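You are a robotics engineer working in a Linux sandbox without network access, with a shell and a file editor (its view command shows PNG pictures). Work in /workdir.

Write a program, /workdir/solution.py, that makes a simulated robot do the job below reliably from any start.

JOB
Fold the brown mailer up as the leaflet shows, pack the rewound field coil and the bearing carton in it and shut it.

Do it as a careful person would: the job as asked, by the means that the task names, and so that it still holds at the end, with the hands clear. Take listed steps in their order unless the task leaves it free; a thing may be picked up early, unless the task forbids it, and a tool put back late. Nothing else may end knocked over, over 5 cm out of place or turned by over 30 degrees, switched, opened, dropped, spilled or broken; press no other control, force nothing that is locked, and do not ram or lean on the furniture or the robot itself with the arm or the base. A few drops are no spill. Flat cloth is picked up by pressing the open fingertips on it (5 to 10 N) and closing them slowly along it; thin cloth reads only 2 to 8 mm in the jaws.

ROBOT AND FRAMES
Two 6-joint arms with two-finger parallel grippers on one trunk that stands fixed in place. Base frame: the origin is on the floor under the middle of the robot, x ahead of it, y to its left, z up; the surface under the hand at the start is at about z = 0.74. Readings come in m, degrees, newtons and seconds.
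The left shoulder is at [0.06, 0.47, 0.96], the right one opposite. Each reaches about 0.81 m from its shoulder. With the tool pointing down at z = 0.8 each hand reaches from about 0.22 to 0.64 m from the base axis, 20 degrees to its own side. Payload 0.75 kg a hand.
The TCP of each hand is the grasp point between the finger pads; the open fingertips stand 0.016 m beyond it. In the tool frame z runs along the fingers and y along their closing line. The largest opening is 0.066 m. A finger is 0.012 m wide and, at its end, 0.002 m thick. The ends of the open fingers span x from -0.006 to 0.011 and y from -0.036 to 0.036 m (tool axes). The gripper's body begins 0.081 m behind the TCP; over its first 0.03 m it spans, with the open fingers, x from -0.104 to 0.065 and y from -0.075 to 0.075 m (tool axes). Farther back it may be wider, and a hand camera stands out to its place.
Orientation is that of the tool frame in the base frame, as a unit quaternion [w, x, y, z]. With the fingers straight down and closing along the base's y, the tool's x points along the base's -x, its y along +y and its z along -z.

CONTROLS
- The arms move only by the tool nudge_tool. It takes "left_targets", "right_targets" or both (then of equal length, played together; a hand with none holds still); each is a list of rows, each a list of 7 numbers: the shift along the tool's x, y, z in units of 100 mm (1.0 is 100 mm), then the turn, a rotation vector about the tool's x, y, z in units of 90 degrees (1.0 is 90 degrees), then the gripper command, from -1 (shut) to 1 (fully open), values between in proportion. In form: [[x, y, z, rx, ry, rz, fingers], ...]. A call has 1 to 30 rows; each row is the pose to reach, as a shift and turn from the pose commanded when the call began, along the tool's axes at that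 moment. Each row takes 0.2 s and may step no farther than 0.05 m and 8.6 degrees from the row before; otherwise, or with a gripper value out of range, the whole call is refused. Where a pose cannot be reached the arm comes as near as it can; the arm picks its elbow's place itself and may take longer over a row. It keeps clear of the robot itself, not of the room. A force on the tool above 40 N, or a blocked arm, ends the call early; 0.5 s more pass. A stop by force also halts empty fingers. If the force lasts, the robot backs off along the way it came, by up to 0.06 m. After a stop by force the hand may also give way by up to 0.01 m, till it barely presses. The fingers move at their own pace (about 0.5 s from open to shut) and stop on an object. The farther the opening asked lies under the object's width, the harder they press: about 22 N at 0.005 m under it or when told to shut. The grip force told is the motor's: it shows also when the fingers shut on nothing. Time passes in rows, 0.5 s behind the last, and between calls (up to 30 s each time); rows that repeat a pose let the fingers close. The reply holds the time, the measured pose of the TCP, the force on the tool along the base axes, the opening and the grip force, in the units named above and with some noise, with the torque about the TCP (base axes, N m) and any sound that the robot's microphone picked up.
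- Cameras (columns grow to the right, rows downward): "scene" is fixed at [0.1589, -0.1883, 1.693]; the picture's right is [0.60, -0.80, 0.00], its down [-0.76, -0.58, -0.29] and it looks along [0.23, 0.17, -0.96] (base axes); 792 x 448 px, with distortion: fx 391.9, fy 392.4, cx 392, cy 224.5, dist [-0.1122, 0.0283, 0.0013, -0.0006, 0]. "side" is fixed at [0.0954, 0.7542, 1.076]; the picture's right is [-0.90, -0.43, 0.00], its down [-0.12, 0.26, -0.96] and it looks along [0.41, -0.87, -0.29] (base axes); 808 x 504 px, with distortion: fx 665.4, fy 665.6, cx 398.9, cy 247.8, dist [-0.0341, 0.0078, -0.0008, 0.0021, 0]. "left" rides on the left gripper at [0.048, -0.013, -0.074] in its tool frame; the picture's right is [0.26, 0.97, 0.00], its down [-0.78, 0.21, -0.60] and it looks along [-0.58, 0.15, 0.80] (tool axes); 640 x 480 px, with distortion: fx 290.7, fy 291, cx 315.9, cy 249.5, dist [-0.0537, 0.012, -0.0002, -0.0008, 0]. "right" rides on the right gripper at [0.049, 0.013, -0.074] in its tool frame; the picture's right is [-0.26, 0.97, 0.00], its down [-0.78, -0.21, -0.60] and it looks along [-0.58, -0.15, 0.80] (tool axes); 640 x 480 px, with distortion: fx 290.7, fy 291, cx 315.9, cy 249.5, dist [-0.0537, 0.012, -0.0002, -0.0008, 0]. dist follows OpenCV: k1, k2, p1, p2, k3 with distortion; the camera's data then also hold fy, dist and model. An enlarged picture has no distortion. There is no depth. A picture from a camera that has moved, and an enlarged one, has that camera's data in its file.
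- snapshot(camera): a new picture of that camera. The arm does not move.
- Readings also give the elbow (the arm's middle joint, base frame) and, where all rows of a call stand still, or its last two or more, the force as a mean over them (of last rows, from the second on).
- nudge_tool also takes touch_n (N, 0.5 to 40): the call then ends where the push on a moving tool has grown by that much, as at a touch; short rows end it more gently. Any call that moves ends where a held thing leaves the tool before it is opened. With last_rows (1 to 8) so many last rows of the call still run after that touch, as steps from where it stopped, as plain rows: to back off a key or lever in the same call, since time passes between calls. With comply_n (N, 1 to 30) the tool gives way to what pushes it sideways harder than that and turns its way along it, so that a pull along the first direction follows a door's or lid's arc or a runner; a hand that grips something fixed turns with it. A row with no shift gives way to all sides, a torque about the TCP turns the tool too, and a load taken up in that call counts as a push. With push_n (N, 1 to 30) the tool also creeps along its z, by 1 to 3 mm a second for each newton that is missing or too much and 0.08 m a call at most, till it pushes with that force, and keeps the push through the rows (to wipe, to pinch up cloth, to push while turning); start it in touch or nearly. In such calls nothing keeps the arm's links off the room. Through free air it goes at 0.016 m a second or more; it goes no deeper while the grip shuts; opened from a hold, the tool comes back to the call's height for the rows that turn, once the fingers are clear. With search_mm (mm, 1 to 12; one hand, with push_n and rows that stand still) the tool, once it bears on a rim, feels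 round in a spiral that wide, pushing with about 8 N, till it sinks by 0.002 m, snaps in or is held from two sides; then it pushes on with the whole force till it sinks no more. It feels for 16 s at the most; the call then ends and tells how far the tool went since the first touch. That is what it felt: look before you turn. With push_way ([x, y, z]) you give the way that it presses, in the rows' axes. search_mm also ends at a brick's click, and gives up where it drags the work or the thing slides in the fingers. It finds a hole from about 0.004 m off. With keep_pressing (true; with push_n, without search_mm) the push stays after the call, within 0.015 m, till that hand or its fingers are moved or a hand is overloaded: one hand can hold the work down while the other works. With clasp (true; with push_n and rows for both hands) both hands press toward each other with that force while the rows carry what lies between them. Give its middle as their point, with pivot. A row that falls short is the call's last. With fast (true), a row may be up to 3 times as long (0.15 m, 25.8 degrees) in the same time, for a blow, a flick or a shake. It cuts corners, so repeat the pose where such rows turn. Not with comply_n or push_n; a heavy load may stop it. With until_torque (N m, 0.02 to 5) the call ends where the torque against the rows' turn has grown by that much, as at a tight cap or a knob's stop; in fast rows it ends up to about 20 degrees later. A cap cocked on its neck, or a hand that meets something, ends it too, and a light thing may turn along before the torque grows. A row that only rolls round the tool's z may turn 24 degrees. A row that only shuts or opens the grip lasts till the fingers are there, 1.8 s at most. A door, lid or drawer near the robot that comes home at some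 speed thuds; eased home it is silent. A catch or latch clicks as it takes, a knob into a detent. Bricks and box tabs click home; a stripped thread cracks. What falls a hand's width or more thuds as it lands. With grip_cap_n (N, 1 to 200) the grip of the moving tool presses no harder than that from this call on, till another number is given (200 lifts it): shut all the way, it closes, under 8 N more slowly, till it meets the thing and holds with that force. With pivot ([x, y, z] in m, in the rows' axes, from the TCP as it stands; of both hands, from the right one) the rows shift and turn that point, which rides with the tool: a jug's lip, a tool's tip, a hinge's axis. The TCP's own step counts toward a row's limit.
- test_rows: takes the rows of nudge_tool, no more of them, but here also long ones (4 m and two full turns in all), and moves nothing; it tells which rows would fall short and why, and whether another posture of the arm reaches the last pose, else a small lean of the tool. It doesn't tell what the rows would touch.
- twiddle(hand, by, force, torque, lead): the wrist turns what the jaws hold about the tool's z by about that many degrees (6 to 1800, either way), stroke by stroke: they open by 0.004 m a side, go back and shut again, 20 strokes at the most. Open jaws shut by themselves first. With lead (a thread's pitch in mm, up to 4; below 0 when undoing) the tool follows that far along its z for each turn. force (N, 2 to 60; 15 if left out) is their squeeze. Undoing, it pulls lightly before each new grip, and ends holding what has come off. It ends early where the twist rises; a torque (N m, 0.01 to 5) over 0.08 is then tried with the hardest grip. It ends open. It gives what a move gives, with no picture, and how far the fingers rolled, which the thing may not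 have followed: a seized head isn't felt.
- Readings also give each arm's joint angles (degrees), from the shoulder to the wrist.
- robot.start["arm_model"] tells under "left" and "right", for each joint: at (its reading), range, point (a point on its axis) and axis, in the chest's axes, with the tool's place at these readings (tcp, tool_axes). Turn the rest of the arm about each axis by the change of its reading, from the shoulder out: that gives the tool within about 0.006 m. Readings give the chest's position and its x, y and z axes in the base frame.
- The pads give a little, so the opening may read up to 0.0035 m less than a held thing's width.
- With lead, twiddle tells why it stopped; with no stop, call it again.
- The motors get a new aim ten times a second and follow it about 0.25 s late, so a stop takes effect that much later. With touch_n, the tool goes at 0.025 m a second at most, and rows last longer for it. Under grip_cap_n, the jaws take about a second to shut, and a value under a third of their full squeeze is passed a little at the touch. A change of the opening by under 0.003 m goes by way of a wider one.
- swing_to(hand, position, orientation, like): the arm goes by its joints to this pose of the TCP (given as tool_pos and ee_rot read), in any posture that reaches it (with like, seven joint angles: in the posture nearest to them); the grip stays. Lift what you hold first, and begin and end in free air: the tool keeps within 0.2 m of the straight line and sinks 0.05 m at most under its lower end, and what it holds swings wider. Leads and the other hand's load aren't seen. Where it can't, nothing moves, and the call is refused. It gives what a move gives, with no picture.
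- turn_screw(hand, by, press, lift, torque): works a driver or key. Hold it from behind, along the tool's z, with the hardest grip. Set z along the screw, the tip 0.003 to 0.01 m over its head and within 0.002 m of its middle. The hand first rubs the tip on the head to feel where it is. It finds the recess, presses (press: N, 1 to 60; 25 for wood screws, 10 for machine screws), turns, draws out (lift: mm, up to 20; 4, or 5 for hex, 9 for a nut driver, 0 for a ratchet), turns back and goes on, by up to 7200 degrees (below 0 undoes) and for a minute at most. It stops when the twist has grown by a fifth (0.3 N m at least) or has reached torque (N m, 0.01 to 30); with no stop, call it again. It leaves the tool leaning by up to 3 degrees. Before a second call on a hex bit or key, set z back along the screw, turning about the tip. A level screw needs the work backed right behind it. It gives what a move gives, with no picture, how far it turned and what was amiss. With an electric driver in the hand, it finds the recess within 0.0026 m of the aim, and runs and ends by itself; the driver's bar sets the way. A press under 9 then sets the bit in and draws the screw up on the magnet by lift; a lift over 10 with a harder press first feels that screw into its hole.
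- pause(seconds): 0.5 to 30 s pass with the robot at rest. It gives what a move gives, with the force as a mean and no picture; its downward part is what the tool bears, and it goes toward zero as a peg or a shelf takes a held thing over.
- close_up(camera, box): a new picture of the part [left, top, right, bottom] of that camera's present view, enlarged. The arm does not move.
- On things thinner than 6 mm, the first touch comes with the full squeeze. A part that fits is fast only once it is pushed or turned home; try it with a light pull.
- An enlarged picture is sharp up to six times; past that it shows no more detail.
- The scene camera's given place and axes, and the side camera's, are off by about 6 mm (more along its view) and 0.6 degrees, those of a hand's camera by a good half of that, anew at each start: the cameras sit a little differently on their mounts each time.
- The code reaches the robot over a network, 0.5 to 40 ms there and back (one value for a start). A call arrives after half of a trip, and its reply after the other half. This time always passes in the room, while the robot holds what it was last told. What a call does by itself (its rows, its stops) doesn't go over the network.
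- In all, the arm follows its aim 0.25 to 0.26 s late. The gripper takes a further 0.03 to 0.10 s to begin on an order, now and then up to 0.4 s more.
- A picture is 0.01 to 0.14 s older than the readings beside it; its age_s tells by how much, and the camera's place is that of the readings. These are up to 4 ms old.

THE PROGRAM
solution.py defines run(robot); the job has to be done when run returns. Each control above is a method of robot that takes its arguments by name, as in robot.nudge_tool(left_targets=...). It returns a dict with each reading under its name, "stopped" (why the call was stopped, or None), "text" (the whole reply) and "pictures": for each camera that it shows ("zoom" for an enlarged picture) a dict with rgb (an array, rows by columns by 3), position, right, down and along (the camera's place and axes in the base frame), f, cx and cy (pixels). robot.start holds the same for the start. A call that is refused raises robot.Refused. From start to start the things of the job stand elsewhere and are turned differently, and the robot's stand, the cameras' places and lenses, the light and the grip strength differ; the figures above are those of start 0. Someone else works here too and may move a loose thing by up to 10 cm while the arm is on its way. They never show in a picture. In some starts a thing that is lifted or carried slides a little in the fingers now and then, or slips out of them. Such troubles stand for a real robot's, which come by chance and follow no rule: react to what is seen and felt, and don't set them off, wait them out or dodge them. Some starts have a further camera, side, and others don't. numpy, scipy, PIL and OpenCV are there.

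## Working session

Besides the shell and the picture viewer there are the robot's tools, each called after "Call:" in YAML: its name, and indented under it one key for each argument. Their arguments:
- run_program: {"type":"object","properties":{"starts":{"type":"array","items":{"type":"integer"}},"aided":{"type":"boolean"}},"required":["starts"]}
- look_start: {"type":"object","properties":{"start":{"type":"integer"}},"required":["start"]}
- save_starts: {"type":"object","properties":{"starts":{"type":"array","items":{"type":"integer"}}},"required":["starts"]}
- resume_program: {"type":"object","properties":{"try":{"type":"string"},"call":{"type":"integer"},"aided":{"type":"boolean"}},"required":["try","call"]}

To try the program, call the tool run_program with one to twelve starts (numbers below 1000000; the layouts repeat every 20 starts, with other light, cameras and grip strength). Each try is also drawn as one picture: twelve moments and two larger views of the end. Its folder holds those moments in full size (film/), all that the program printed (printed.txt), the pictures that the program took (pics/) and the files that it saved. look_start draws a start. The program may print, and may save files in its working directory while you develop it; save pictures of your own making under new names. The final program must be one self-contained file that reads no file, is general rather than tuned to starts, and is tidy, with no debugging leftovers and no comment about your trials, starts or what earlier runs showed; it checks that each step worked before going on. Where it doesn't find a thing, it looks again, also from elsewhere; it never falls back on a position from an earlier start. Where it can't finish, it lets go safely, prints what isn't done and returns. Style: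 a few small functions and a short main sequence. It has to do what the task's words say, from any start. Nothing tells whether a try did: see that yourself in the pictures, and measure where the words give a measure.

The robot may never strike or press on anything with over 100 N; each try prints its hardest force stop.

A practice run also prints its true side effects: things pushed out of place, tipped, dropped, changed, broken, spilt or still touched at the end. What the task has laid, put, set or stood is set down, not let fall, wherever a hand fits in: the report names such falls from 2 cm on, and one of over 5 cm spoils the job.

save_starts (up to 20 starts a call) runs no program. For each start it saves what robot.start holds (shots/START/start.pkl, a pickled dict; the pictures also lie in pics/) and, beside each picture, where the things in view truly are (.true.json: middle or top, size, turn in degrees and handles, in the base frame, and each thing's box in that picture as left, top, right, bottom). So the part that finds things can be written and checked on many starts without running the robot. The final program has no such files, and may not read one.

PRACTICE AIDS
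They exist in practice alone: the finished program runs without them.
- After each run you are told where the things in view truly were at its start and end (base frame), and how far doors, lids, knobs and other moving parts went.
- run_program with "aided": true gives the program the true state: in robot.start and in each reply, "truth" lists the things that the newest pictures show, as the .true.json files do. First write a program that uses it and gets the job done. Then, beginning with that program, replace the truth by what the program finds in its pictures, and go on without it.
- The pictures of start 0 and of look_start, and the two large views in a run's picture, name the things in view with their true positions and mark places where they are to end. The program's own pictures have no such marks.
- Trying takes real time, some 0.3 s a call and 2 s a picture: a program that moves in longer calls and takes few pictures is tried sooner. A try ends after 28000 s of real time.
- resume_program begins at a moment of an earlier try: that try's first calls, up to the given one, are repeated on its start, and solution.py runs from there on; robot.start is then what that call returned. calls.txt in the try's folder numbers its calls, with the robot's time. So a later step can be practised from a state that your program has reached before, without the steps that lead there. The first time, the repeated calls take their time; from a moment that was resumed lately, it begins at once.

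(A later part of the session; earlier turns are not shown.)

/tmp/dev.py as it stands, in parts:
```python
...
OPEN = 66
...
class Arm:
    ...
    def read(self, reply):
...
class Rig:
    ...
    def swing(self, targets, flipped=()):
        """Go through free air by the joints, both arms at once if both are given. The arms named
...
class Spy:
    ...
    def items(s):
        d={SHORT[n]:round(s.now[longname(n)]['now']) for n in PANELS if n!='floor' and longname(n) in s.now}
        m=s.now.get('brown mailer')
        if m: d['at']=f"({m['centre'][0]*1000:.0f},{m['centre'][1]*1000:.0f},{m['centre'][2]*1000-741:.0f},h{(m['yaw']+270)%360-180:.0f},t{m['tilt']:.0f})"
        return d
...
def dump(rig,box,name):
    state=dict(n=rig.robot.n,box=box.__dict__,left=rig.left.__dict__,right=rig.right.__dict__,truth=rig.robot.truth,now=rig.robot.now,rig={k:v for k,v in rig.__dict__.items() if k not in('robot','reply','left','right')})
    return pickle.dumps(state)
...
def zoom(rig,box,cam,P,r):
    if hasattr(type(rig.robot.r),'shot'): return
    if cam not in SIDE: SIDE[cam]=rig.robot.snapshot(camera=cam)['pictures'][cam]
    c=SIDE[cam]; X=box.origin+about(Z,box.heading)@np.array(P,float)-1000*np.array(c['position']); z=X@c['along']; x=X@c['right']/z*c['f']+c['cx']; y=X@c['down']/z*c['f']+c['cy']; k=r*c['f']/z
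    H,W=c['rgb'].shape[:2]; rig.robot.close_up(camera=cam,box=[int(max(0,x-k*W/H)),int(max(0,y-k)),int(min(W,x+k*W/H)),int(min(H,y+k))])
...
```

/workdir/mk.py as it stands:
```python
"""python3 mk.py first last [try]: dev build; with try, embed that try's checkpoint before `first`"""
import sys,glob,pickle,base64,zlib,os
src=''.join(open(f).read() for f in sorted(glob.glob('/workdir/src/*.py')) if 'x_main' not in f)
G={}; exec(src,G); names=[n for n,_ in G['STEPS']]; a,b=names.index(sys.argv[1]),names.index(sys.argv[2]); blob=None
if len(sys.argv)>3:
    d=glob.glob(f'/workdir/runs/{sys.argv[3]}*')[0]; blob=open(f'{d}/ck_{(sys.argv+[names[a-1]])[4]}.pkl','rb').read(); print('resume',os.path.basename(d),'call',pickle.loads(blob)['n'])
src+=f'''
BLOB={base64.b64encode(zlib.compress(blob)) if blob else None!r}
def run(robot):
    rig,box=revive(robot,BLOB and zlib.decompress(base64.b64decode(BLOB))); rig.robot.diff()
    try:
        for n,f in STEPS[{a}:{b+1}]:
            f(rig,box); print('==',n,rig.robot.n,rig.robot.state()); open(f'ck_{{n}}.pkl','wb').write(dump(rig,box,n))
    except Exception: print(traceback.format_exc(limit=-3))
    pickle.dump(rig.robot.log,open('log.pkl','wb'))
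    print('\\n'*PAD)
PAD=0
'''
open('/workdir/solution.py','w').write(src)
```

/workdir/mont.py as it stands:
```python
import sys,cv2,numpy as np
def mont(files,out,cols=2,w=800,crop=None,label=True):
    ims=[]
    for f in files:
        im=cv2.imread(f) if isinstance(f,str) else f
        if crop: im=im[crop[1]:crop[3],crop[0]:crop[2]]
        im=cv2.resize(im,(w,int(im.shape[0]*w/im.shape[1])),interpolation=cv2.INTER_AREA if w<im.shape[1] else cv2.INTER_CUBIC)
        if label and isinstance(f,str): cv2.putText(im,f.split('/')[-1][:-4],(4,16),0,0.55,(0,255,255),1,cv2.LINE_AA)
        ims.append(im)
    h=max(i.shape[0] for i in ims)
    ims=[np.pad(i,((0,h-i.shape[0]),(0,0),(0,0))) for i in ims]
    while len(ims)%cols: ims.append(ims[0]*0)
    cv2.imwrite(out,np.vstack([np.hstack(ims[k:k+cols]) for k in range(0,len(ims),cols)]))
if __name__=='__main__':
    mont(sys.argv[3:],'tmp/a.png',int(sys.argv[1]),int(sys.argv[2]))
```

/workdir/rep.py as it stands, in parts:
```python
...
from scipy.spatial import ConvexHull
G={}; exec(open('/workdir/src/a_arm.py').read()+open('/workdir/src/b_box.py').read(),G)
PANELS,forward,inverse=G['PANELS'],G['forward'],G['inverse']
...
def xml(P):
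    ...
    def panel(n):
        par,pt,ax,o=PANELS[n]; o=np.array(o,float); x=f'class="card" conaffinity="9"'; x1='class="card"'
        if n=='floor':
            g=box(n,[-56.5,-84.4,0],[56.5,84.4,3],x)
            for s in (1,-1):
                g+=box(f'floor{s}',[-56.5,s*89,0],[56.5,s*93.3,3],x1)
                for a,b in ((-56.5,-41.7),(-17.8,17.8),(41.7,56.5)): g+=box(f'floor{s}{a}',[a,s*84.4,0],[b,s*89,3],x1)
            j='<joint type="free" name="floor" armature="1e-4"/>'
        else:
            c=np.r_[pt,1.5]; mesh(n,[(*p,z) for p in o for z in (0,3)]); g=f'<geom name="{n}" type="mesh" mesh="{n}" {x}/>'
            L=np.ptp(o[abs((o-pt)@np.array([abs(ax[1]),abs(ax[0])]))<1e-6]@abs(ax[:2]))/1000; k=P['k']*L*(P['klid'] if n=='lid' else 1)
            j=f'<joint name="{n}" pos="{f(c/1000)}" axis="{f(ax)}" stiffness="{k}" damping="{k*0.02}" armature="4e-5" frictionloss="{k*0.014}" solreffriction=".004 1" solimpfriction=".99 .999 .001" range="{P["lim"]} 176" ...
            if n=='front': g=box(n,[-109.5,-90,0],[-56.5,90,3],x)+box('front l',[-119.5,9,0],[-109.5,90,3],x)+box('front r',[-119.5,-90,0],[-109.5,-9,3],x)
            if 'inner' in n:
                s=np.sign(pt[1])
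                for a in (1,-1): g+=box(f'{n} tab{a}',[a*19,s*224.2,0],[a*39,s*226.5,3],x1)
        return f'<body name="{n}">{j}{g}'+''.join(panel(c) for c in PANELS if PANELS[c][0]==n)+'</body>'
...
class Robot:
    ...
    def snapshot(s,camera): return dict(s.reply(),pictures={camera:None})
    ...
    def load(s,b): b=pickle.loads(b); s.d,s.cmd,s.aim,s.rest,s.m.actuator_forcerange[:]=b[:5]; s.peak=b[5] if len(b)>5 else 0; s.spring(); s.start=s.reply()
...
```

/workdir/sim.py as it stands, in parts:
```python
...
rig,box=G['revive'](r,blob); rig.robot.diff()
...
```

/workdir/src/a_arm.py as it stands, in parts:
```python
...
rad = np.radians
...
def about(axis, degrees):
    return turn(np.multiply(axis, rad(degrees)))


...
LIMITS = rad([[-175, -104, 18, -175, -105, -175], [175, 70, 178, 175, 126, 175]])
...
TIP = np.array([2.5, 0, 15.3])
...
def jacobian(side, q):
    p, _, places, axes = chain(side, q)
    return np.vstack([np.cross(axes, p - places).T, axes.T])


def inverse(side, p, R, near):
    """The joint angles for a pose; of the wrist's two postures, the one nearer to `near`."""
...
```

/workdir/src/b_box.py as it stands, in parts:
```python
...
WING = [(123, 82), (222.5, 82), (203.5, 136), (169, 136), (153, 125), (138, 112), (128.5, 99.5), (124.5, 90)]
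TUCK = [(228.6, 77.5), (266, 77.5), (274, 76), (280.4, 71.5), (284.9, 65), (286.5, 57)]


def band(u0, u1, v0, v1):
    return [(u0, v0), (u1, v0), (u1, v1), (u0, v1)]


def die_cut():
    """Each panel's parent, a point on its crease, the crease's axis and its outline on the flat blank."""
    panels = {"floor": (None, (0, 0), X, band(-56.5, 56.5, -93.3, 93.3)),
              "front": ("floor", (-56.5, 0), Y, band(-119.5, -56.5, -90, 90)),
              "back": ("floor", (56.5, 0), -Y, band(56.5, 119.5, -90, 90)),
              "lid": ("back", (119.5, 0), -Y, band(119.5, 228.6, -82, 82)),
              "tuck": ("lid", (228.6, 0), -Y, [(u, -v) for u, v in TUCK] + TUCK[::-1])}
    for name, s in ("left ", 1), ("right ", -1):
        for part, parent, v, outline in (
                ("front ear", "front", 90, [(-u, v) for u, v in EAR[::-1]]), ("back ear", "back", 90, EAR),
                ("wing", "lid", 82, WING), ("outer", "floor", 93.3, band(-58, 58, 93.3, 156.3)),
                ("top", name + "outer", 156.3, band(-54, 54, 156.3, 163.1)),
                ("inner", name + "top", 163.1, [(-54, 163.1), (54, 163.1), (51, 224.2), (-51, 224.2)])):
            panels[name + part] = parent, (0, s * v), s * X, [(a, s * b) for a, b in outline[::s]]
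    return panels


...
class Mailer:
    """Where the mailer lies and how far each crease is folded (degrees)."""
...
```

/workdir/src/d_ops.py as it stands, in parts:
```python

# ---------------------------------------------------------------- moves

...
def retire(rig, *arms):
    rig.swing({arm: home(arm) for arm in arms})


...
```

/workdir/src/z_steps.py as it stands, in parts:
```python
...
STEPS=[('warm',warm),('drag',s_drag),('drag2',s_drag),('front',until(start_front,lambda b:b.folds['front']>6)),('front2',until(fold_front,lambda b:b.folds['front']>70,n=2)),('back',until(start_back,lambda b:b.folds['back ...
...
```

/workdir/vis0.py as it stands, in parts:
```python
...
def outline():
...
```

View /workdir/tmp/a.png

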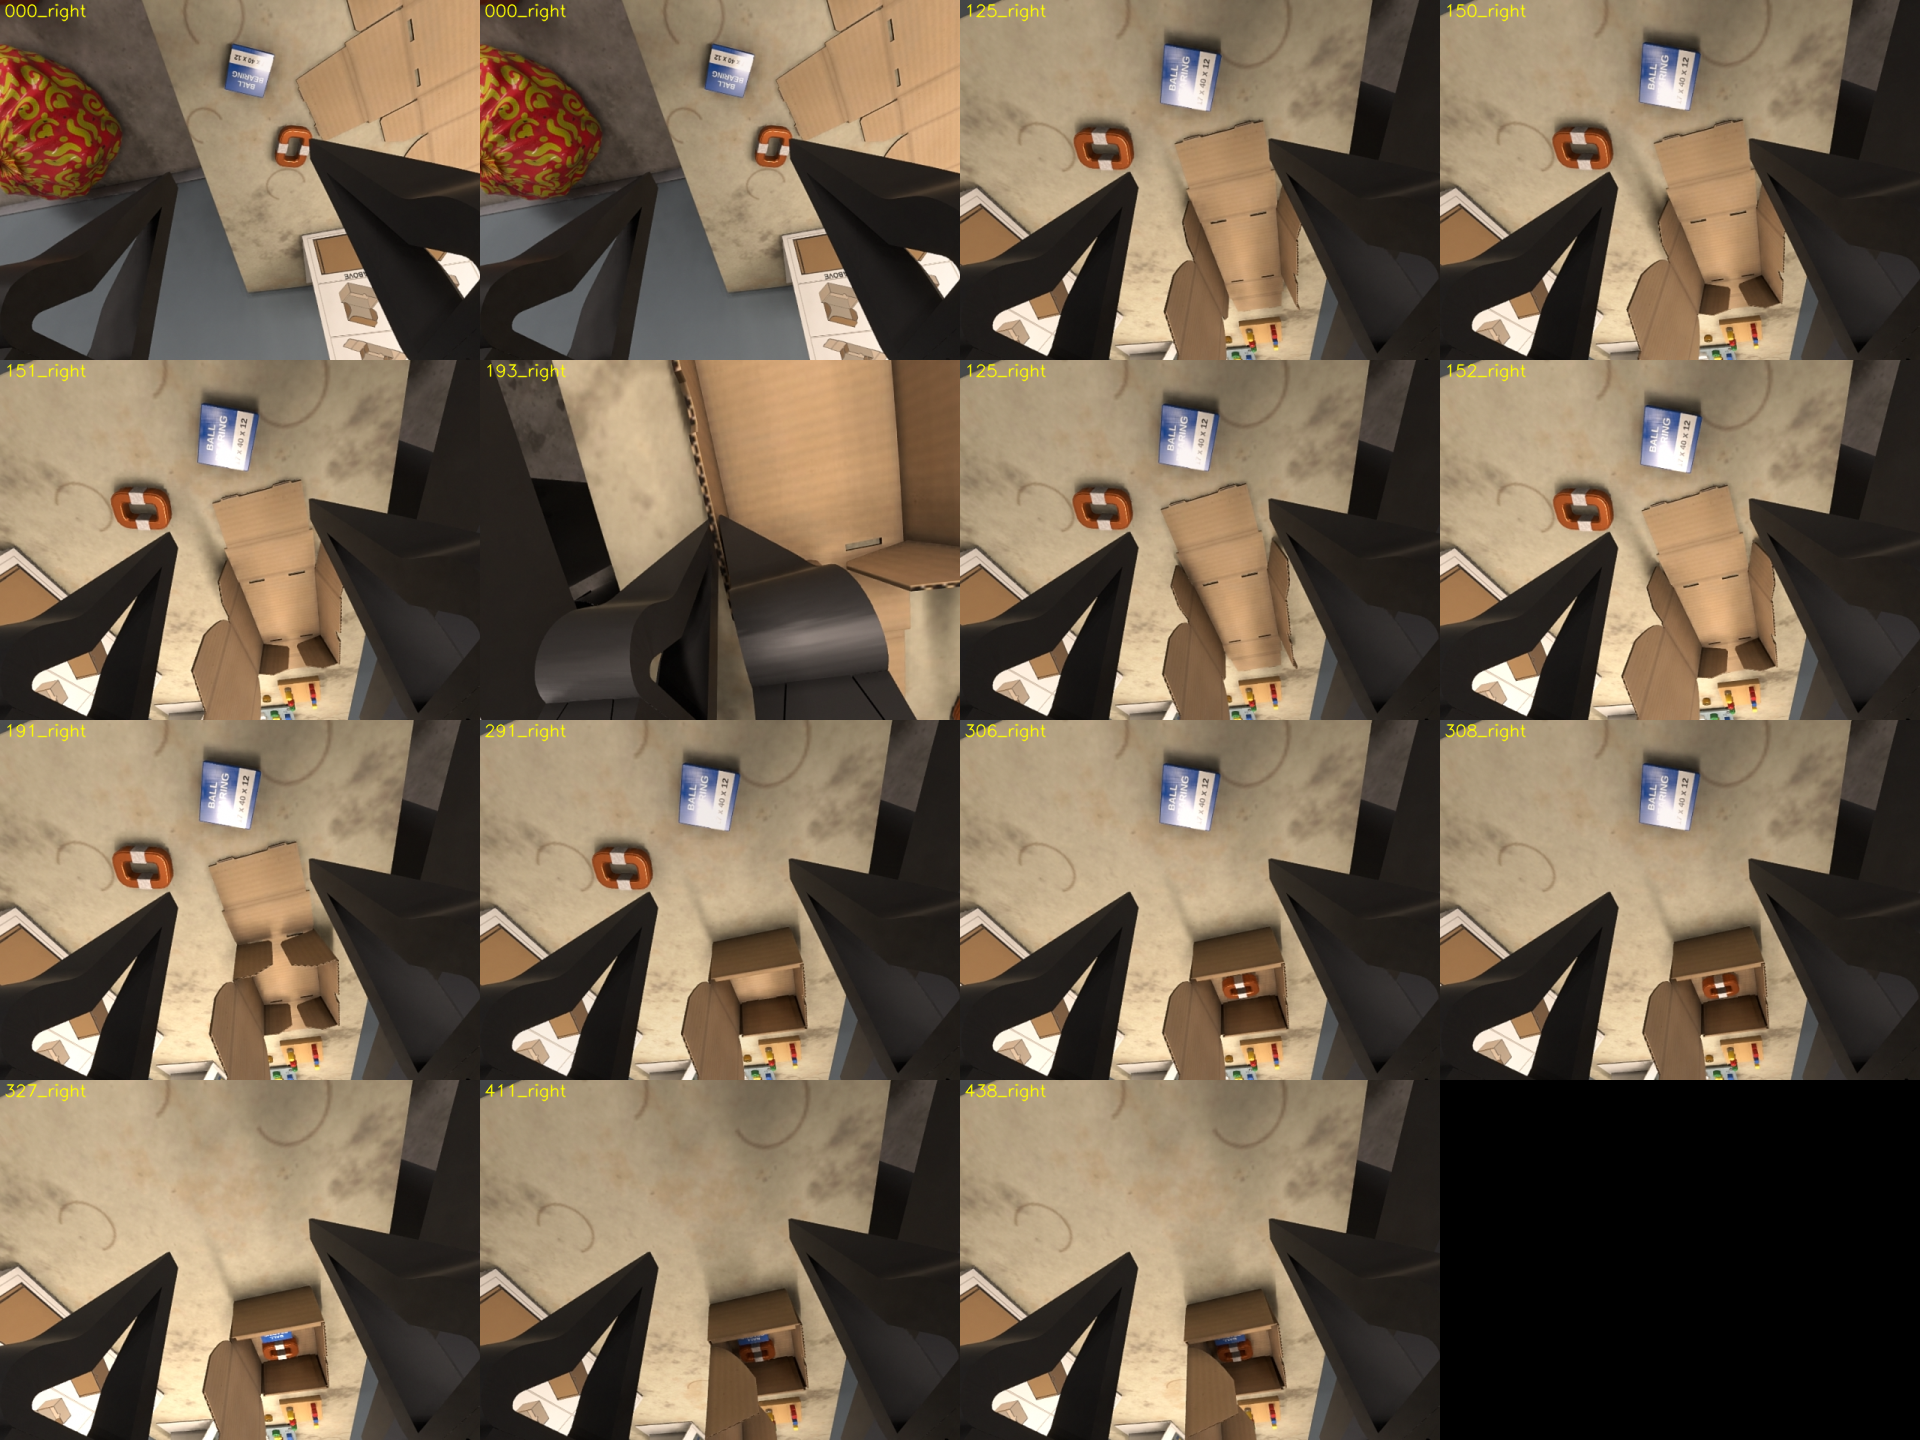

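```bash
cd /workdir && python3 - <<'E'
import json,glob,pickle,numpy as np
np.set_printoptions(precision=1,suppress=True,linewidth=170)
for i in range(20):
    s=pickle.load(open(f'shots/{i}/start.pkl','rb')); T={}
    for f in glob.glob(f'shots/{i}/pics/*.true.json'):
        d=json.load(open(f)); d=d if isinstance(d,list) else d.get('things',d)
        for t in d: T[t['name']]=t
    c=s['pictures']['scene']; m=T['brown mailer']
    print(i,np.array(m['centre'])*1000,m['yaw'],'cam',np.array(c['position'])*1000,round(c['f']),c['rgb'].shape[:2],'L',np.array(s['left_tool_pos'])*1000,'R',np.array(s['right_tool_pos'])*1000,'side' in s['pictures'])
print(sorted(T)); print({k:v for k,v in c.items() if k!='rgb'})
z=sorted(glob.glob('runs/*/pics/*zoom.json')); print(len(z)); print(open(z[-1]).read()); print(open('shots/0/pics/000_side.json').read())
E
```

```text
0 [349.  38. 741.] -70.0 cam [ 158.9 -188.3 1693. ] 392 (448, 792) L [ 337.1  103.9 1040.3] R [ 367.7 -262.8  974.7] True
1 [311.  44. 741.] -75.0 cam [  30.1 -154.5 2040.9] 552 (448, 792) L [ 345.5   70.5 1028.8] R [ 441.2 -326.5  981.8] True
2 [350.  12. 741.] -71.0 cam [  -0.1   28.4 2034.1] 552 (448, 792) L [344.4  72.2 968. ] R [ 417.3 -285.7  973.3] True
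3 [322.  32. 741.] -98.0 cam [ 125.8 -161.4 1696.3] 378 (448, 792) L [ 276.9   80.9 1074. ] R [ 308.1 -173.5 1073.5] True
4 [412. 117. 741.] -58.0 cam [  19.3 -331.1 2260.7] 552 (448, 792) L [ 276.4   83.1 1051.6] R [ 312.6 -728.7  987.3] True
5 [261.  75. 741.] -74.0 cam [ 190.6 -146.7 1772.8] 369 (448, 792) L [ 340.3   90.7 1040.7] R [ 350.  -227.4 1022.6] True
6 [332.  26. 741.] -101.0 cam [ 238.7 -134.6 1687.3] 396 (448, 792) L [343.5  78.3 995.5] R [ 352.9 -222.3 1059.6] True
7 [311.  40. 741.] -76.0 cam [ 213.8 -262.2 1690.8] 421 (448, 792) L [ 277.6   79.9 1069.1] R [ 428.  -341.4  992. ] True
8 [327. -17. 741.] -86.0 cam [ 301.5 -299.4 1713.2] 467 (448, 792) L [ 349.7   37.8 1003.7] R [ 456.3 -334.3 1005.7] True
9 [359.  19. 741.] -63.0 cam [ 240.2 -138.3 1744.1] 442 (448, 792) L [ 281.7   59.8 1061.1] R [ 466.  -354.7  991.7] True
10 [335.  70. 741.] -83.0 cam [ 176.2  671.4 1421.2] 542 (448, 792) L [ 346.2   65.4 1038.4] R [ 363.3 -206.  1047.9] True
11 [326.  68. 741.] -72.0 cam [   4.8   80.9 2026.9] 552 (448, 792) L [ 344.9   74.3 1027.3] R [ 364.9 -203.1 1032.3] True
12 [325.  65. 741.] -58.0 cam [  75.3  126.5 1709.3] 517 (448, 792) L [335.1 108.5 993.3] R [ 355.5 -219.2 1034.4] True
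13 [286. -42. 741.] -57.0 cam [ 228.9  678.2 1330.8] 531 (448, 792) L [287.2   8.9 944.2] R [ 431.1 -355.8 1024.7] True
14 [341.  61. 741.] -69.0 cam [  15.6 -180.4 2030.4] 552 (448, 792) L [ 332.2  119.2 1041.8] R [ 312.5 -164.3 1058.5] True
15 [278.  11. 741.] -90.0 cam [  36.9 -117.3 1723.8] 402 (448, 792) L [349.9  34.1 969.9] R [ 408.9 -305.3  970.5] True
16 [361.  65. 741.] -76.0 cam [ 271.   -90.3 1741. ] 408 (448, 792) L [390.7 145.8 976.2] R [ 393.6 -239.2  969.1] True
17 [341.  41. 741.] -99.0 cam [ 260.7  126.2 1737.4] 520 (448, 792) L [ 280.7   66.4 1072.1] R [ 431.2 -370.9  969.7] True
18 [321.  79. 741.] -106.0 cam [ 250.8  196.2 1692.1] 448 (448, 792) L [ 282.6   56.9 1057.2] R [ 358.1 -214.6 1013.2] True
19 [312.  57. 741.] -112.0 cam [ 227.5  183.7 1749.4] 518 (448, 792) L [ 284.2   48.8 1045.8] R [ 308.4 -172.6 1063.5] True
['bearing carton', 'brown mailer', 'brown mailer back wall', 'brown mailer front wall', 'brown mailer inside', 'brown mailer left back ear', 'brown mailer left front ear', 'brown mailer left outer wall', 'brown mailer left wall top', 'brown mailer right back ear', 'brown mailer right front ear', 'brown mailer right inner wall', 'brown mailer right lid wing', 'brown mailer right outer wall', 'brown mailer right wall top', 'rewound field coil']
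{'position': array([0.2, 0.2, 1.7]), 'right': array([-0.9, -0.4,  0. ]), 'down': array([-0.4,  0.9, -0.3]), 'along': array([ 0.1, -0.3, -1. ]), 'f': 518.1, 'cx': 392.0, 'cy': 224.5, 'fy': 518.7, 'dist': array([-0.1,  0. ,  0. , -0. ,  0. ]), 'model': 'radial', 'age_s': 0.102}
65
{"position": [0.3012, 0.3506, 0.8919], "right": [0.9203, 0.3596, -0.1543], "down": [0.295, -0.3786, 0.8773], "along": [0.257, -0.853, -0.4544], "f": 560.5, "cx": 392.7, "cy": 97.6, "age_s": 0.038}
{"position": [0.0954, 0.7542, 1.076], "right": [-0.9034, -0.4288, 0.0], "down": [-0.1227, 0.2585, -0.9582], "along": [0.4109, -0.8656, -0.2862], "f": 665.4, "cx": 398.9, "cy": 247.8, "fy": 665.6, "dist": [-0.0341, 0.0078, -0.0008, 0.0021, 0], "model": "radial", "age_s": 0.045}
```

```bash
cd /workdir && python3 - <<'E'
import cv2,numpy as np,glob
out=[]
for f,(x0,y0) in (('runs/033_start0/pics/191_right.png',(270,150)),('runs/037_start0/pics/327_right.png',(270,150))):
    im=cv2.imread(f).astype('f4'); s=im.sum(2); b=cv2.GaussianBlur((im[...,2]-im[...,1])/(s+30),(0,0),.7)
    row=[im,cv2.applyColorMap(np.clip(b/.16*255,0,255).astype('u1'),cv2.COLORMAP_TURBO)]
    out.append(np.hstack([cv2.resize(r[y0:y0+330,x0:x0+220].astype('u1'),None,fx=2.2,fy=2.2,interpolation=cv2.INTER_CUBIC) for r in row]))
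cv2.imwrite('tmp/a.png',np.hstack(out))
E
```

```text
(no output)
```

View /workdir/tmp/a.png

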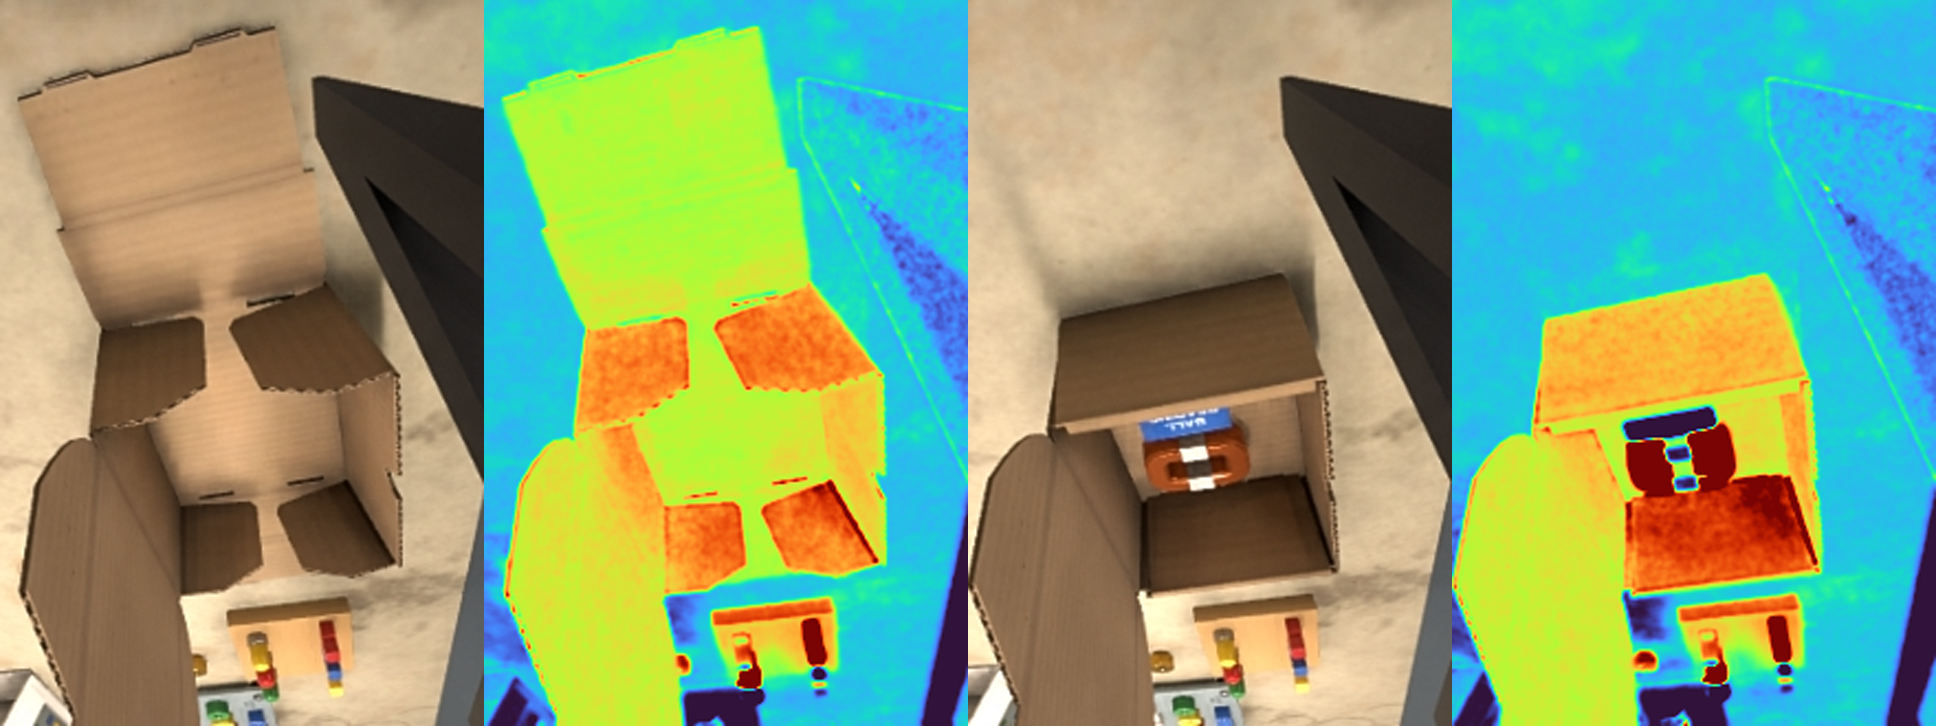

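```bash
cd /workdir && cp -r src old/src_047 && python3 - <<'E'
s=open('src/b_box.py').read()
i=s.index('# ---------------------------------------------------------------- moves')
head=s[:i].rstrip()+'\n'
head=head.replace('''TUCK = [(228.6, 77.5), (266, 77.5), (274, 76), (280.4, 71.5), (284.9, 65), (286.5, 57)]
''','''TUCK = [(228.6, 77.5), (266, 77.5), (274, 76), (280.4, 71.5), (284.9, 65), (286.5, 57)]
INNER = [(54, 163.1), (51, 224.2), (40, 224.2), (39, 226.5), (19, 226.5), (18, 224.2)]
NOTCH = [(-119.5, 11), (-114, 9.6), (-108.6, 0), (-114, -9.6), (-119.5, -11)]
''').replace('band(-119.5, -56.5, -90, 90))','band(-119.5, -56.5, -90, 90) + NOTCH)').replace('[(-54, 163.1), (54, 163.1), (51, 224.2), (-51, 224.2)]','INNER + [(-u, v) for u, v in INNER[::-1]]')
open('src/b_box.py','w').write(head)
r=open('rep.py').read()
r=r.replace("par,pt,ax,o=PANELS[n]; o=np.array(o,float); x=","par,pt,ax,o=PANELS[n]; o=np.array([p for p in o if abs(p[1])<226],float); x=")
open('rep.py','w').write(r)
E
tail -n 12 src/b_box.py; head -12 src/d_ops.py
cat > tmp/design.py <<'E'
import numpy as np,cv2,pickle,sys
G={}; exec(open('src/a_arm.py').read()+open('src/b_box.py').read(),G); globals().update(G)
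sys.path.insert(0,'.'); import vis0
np.set_printoptions(precision=2,suppress=True,linewidth=170)
P,N=vis0.outline(); P=P[::2]*1000; N=N[::2]
class A: pass
arms=[A(),A()]; arms[0].side,arms[1].side=1,-1
def mount(s):
    C=np.array([[.2564,-.7759,-.5764],[.9666,.2058,.1529],[0,-.5963,.8027]]); p=np.array([48.4,-12.8,-73.5])
    if s<0: C=np.diag([1,-1,1])@C@np.diag([-1,1,1]); p=p*[1,-1,1]
    return p,C
def pr(Xc): return Xc[:,:2]/Xc[:,2:]*291+[316,249]
MASK={}
for s in (1,-1):
    m=np.zeros((480,640),'u1'); p,C=mount(s)
    for k in (1,-1):
        V=np.array([(x,k*(y+33),15.3-z) for z,xs,ys in ((0,(-2.5,7.5),(0,1.6)),(58,(-23,25),(4,26)),(84,(-16,18),(5,25))) for x in xs for y in ys])
        cv2.fillConvexPoly(m,cv2.convexHull(pr((V-p)@C).astype('i4')),1)
    MASK[s]=cv2.dilate(m,np.ones((13,13)))
BODY=np.array([(x,y,z) for xs,ys,zs in (((-19,21),(-76,76),(-96,-69)),((40,65),(-26,26),(-85,-59)),((-104,-30),(-22,22),(-140,-95)),((-30,30),(-30,30),(-225,-135)),((0,),(-35,35),(15,))) for x in xs for y in ys for z in zs])
ref=Mailer((0,20,740),0)
def joints(s,c):
    pose=ref.pose(arms[s<0],c[:3],*c[3:]); return pose,inverse(s,*pose[:2],np.eye(6)[4]*(-999 if c[4]>35 else 999))
def ok(c):
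    for s in (1,-1):
        pose,q=joints(s,c); B=pose.place+BODY@pose.axes.T
        if (q<LIMITS[0]+rad(10)).any() or (q>LIMITS[1]-rad([10,12,10,25,10,15])).any() or abs(q[4])<rad(22) or q[2]<rad(35): return False
        if B[:,0].min()<240 or B[:,0].max()>565 or B[:,2].min()<815 or ((B[:,1]-20)*s).min()<45: return False
        if c[4]>35 and abs(q[3])>rad(100): return False
    return True
LAY=[(349,38,20),(412,117,32),(261,75,16),(286,-42,33),(312,57,-22)]
def info(c,lay):
    I=np.zeros((27,27)); n=[]
    for k,s in enumerate((1,-1)):
        pose,q=joints(s,c); p,C=mount(s); R=pose.axes; cp,cR=pose.place+R@p,R@C
        M=about(Z,lay[2]); W=P@M.T+[lay[0],lay[1],740]; Xc=(W-cp)@cR; v=Xc[:,2]>20; x=pr(np.where(v[:,None],Xc,1))
        v&=(x[:,0]>20)&(x[:,0]<620)&(x[:,1]>20)&(x[:,1]<460); v[v]=MASK[s][x[v,1].astype(int),x[v,0].astype(int)]==0; n.append(v.sum())
        if v.sum()<50: continue
        W,Xc,x=W[v],Xc[v],x[v]; t=pr(Xc+np.cross(Z,N[v]@M.T)@cR)-x; nn=np.c_[t[:,1],-t[:,0]]; nn/=np.linalg.norm(nn,axis=1)[:,None]
        J=np.stack([((pr(Xc-(d*1e-4)@cR)-x)*nn).sum(1)/1e-4 for d in list(np.eye(3))+[np.cross(a,W-cp) for a in np.eye(3)]],1)
        cov=np.linalg.inv(J.T@J/1.0**2+1e-6*np.eye(6))+np.diag([.3]*3+[rad(.08)]*3)**2
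        Jq=jacobian(s,q); Jq[:3]+=np.cross(Jq[3:].T,cp-pose.place).T; H=np.zeros((6,27)); H[:,12*k:12*k+6]=Jq; H[:3,12*k+6:12*k+9]=R; H[3:,12*k+9:12*k+12]=R
        H[:2,24:26]=-np.eye(2); H[:3,26]=-np.cross(Z,cp-[lay[0],lay[1],740]); H[5,26]=-1
        I+=H.T@np.linalg.inv(cov)@H
    return I,n
prior=np.diag(1/np.r_[np.tile(np.r_[rad([2]*6),[2.5]*3,rad([.25]*3)],2),99,99,1]**2)
work=Mailer((337,45,740),0); T=[]
for k,s in enumerate((1,-1)):
    for pl,ro,le,pi in (((-48,0,3),90,0,0),((-12,90,12),0,0,8),((56,70,90),180,90,90),((0,208,10),0,55,3),((40,131,40),90,45,0),((-56,50,50),270,25,4),((-60,67,150),180,90,200),((60,100,130),90,75,0)):
        pose=work.pose(arms[k],pl,ro,le,pi); q=inverse(s,*pose[:2],np.eye(6)[4]*(-999 if le>35 else 999)); J=jacobian(s,q); tip=pose.axes@TIP; H=np.zeros((3,27)); H[:,12*k:12*k+6]=J[:3]+np.cross(J[3:].T,tip).T; H[:2,24:26]=-np.eye(2); T.append(H)
T=np.array(T)
def err(I): return np.sqrt(np.einsum('nij,jk,nik->n',T,np.linalg.inv(I+prior),T))
if __name__=='__main__':
    rng=np.random.default_rng(0); C=[]
    while len(C)<500:
        c=(rng.choice(np.arange(300,500,20)),rng.choice(np.arange(110,270,20)),rng.choice([90,120,150,180]),rng.choice(np.arange(0,360,45)),rng.choice([-15,0,10,45,60,75]),rng.choice([-20,0,15,30,50]))
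        if ok(c):
            I=[info(c,l) for l in LAY]
            if min(min(i[1]) for i in I)>=60: C.append((c,np.array([i[0] for i in I]),[min(i[1]) for i in I]))
    home=np.array([info((350,250,145,90,0,0),l)[0] for l in LAY])
    cost=lambda S: np.mean([np.mean(err(I)**2) for I in home+sum(C[i][1] for i in S)])**.5
    for n in (3,4,5,6):
        S=list(range(n))
        for _ in range(2):
            for k in range(n): S[k]=min(range(len(C)),key=lambda i:cost(S[:k]+[i]+S[k+1:]))
        print(n,round(cost(S),2))
        for i in S: print('   ',tuple(int(x) for x in C[i][0]),C[i][2],np.degrees(joints(1,C[i][0])[1]).round())
E
time python3 tmp/design.py
```

```text
    def pose(self, arm, place, roll, lean=0, pitch=0, grip=0, finger=0, force=(0, 0, 0), skew=0, yaw=0):
        """The pose that puts a fingertip at a place given for the left side.

        The hand, pointing down, has its camera at the bearing `roll` from u; then it leans
        toward its own side and pitches toward the robot. finger: 1 or -1 along the left
        tool's y, or 0 for midway between both.
        """
        s, M = arm.side, about(Z, self.heading)
        R = M @ about(Z, s * yaw) @ about(Y, -pitch) @ about(X, -s * lean) @ about(Z, s * roll) @ np.diag([1, -1, -1]) @ about(Y, skew)
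        tip, force = R @ (TIP + Y * s * finger * grip / 2), M @ np.multiply(force, [1, s, 1])
        return Pose(self.origin + M @ np.multiply(place, [1, s, 1]) - tip, R, grip, np.r_[force, np.cross(tip, force)])


# ---------------------------------------------------------------- moves

FRICTION = .5


def home(arm):
    """Beside the mailer, with the hand's camera looking at it."""
    return Pose(np.array([350, 20 + 250 * arm.side, 900.]), about(Z, 90 * arm.side) @ np.diag([1, -1, -1]), OPEN)


3 0.65
    (380, 110, 150, 270, 60, 50) [np.int64(133), np.int64(125), np.int64(79), np.int64(92), np.int64(105)] [ -33.   18.  135.   43.  -50. -145.]
    (400, 230, 120, 45, 75, 0) [np.int64(121), np.int64(63), np.int64(101), np.int64(95), np.int64(131)] [ -2.  31. 123.  95. -76.  18.]
    (440, 130, 120, 0, 10, -20) [np.int64(117), np.int64(72), np.int64(118), np.int64(129), np.int64(126)] [-32.  42.  65. -19.  86. 150.]
4 0.55
    (400, 230, 120, 45, 75, 0) [np.int64(121), np.int64(63), np.int64(101), np.int64(95), np.int64(131)] [ -2.  31. 123.  95. -76.  18.]
    (340, 150, 120, 225, 60, 30) [np.int64(125), np.int64(145), np.int64(83), np.int64(90), np.int64(116)] [ -26.   16.  141.   59.  -51. -122.]
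    (440, 130, 120, 0, 10, -20) [np.int64(117), np.int64(72), np.int64(118), np.int64(129), np.int64(126)] [-32.  42.  65. -19.  86. 150.]
    (400, 150, 120, 45, 0, 30) [np.int64(130), np.int64(106), np.int64(78), np.int64(107), np.int64(124)] [-53.  17. 111.  39.  39.  55.]
5 0.49
    (340, 230, 150, 180, 75, 30) [np.int64(107), np.int64(90), np.int64(68), np.int64(93), np.int64(85)] [ -3.  20. 141.  84. -74. -79.]
    (440, 130, 120, 270, 60, 0) [np.int64(161), np.int64(95), np.int64(130), np.int64(161), np.int64(157)] [-19.  30. 108.  98. -56. 130.]
    (400, 230, 120, 45, 75, 0) [np.int64(121), np.int64(63), np.int64(101), np.int64(95), np.int64(131)] [ -2.  31. 123.  95. -76.  18.]
    (440, 130, 120, 0, 10, -20) [np.int64(117), np.int64(72), np.int64(118), np.int64(129), np.int64(126)] [-32.  42.  65. -19.  86. 150.]
    (400, 150, 120, 45, 0, 30) [np.int64(130), np.int64(106), np.int64(78), np.int64(107), np.int64(124)] [-53.  17. 111.  39.  39.  55.]
6 0.45
    (340, 230, 150, 180, 75, 30) [np.int64(107), np.int64(90), np.int64(68), np.int64(93), np.int64(85)] [ -3.  20. 141.  84. -74. -79.]
    (480, 190, 150, 315, 75, 0) [np.int64(187), np.int64(147), np.int64(193), np.int64(208), np.int64(209)] [ -7.  36. 103.  95. -74.  92.]
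    (400, 230, 120, 45, 75, 0) [np.int64(121), np.int64(63), np.int64(101), np.int64(95), np.int64(131)] [ -2.  31. 123.  95. -76.  18.]
    (440, 130, 120, 0, 10, -20) [np.int64(117), np.int64(72), np.int64(118), np.int64(129), np.int64(126)] [-32.  42.  65. -19.  86. 150.]
    (460, 130, 120, 0, 10, 30) [np.int64(101), np.int64(99), np.int64(71), np.int64(91), np.int64(107)] [-44.  21. 105.  28.  28. 117.]
    (320, 110, 180, 180, 10, 0) [np.int64(132), np.int64(78), np.int64(72), np.int64(89), np.int64(111)] [-49.  12.  99.  -7.  61. -46.]Traceback (most recent call last):
  File "<stdin>", line 2, in <module>
ValueError: substring not found

real	1m9.247s
user	1m7.926s
sys	0m0.313s
```

```bash
cd /workdir && python3 - <<'E'
head=open('src/b_box.py').read()
head=head.replace('''TUCK = [(228.6, 77.5), (266, 77.5), (274, 76), (280.4, 71.5), (284.9, 65), (286.5, 57)]
''','''TUCK = [(228.6, 77.5), (266, 77.5), (274, 76), (280.4, 71.5), (284.9, 65), (286.5, 57)]
INNER = [(54, 163.1), (51, 224.2), (40, 224.2), (39, 226.5), (19, 226.5), (18, 224.2)]
NOTCH = [(-119.5, 11), (-114, 9.6), (-108.6, 0), (-114, -9.6), (-119.5, -11)]
''').replace('band(-119.5, -56.5, -90, 90))','band(-119.5, -56.5, -90, 90) + NOTCH)').replace('[(-54, 163.1), (54, 163.1), (51, 224.2), (-51, 224.2)]','INNER + [(-u, v) for u, v in INNER[::-1]]')
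open('src/b_box.py','w').write(head)
r=open('rep.py').read()
r=r.replace("par,pt,ax,o=PANELS[n]; o=np.array(o,float); x=","par,pt,ax,o=PANELS[n]; o=np.array([p for p in o if abs(p[1])<226],float); x=")
open('rep.py','w').write(r)
z=open('src/z_steps.py').read()
z+='''
SURVEY=[(320,130,180,180,10,0),(420,140,130,0,10,-15),(400,150,120,45,0,30),(400,230,120,45,75,0),(440,170,140,315,65,0),(340,230,150,180,75,30)]
def s_survey(rig,box):
    arms=rig.left,rig.right; ref=Mailer((0,20,740),0); out=[]
    def snap(*cams):
        for c in cams:
            r=rig.robot.snapshot(camera=c); out.append((c,r))
    retire(rig,*arms); snap('left','right','scene')
    for c in SURVEY:
        rig.swing({a:ref.pose(a,c[:3],*c[3:],OPEN) for a in arms},arms if c[4]>35 else ()); snap('left','right')
    retire(rig,*arms); snap('left','right')
    pickle.dump((rig.robot.start,out),open('survey.pkl','wb'))
STEPS.insert(0,('survey',s_survey))
'''
open('src/z_steps.py','w').write(z)
E
python3 sim.py survey survey film=6 span=.9 "views=((180,40),)" 2>&1 | tail -30
```

```text
1 t3 L14 tip(350,273,144.7) e(0.1,0.2,0.0) op66.0 R14 tip(350,-232,144.7) e(-0.1,0.2,0.0) op66.0 | 
5 t7 L14 tip(320,150,180.0) e(-0.4,-0.4,-0.0) op66.0 R14 tip(320,-110,180.0) e(-0.2,0.1,0.0) op66.0 | 
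8 t12 L26 tip(420,160,130.2) e(0.3,0.2,0.2) op66.0 R26 tip(421,-121,130.1) e(0.7,-0.6,0.1) op66.0 | at=(335,30,1,h0,t0)
11 t16 L13 tip(400,170,120.0) e(-0.1,-0.1,0.0) op66.0 R13 tip(400,-130,119.9) e(-0.2,0.1,-0.1) op66.0 | 
14 t20 L19 tip(400,250,120.0) e(0.0,-0.0,-0.0) op66.0 R19 tip(400,-210,120.0) e(0.0,0.1,0.0) op66.0 | at=(335,30,1,h-0,t0)
17 t23 L15 tip(440,190,140.0) e(-0.0,0.0,0.0) op66.0 R15 tip(440,-150,140.0) e(0.0,-0.1,0.0) op66.0 | 
20 t30 L29 tip(340,250,150.1) e(-0.0,-0.1,0.1) op66.0 R29 tip(340,-210,150.0) e(-0.0,0.1,0.0) op66.0 | 
23 t36 L30 tip(350,273,144.7) e(-0.1,0.0,-0.0) op66.0 R30 tip(350,-233,144.6) e(-0.1,-0.0,-0.1) op66.0 | 
== survey 36s q4>0 at=(335,30,1,h-0,t0) 
     
    near: 
```

```bash
cd /workdir && python3 sim.py survey survey v=0 near=.06 leaf=620 2>&1 | tail -4; python3 mk.py survey survey
```

```text
== survey 36s q4>0 at=(331,30,1,h-0,t0) 
     
    near: 
```

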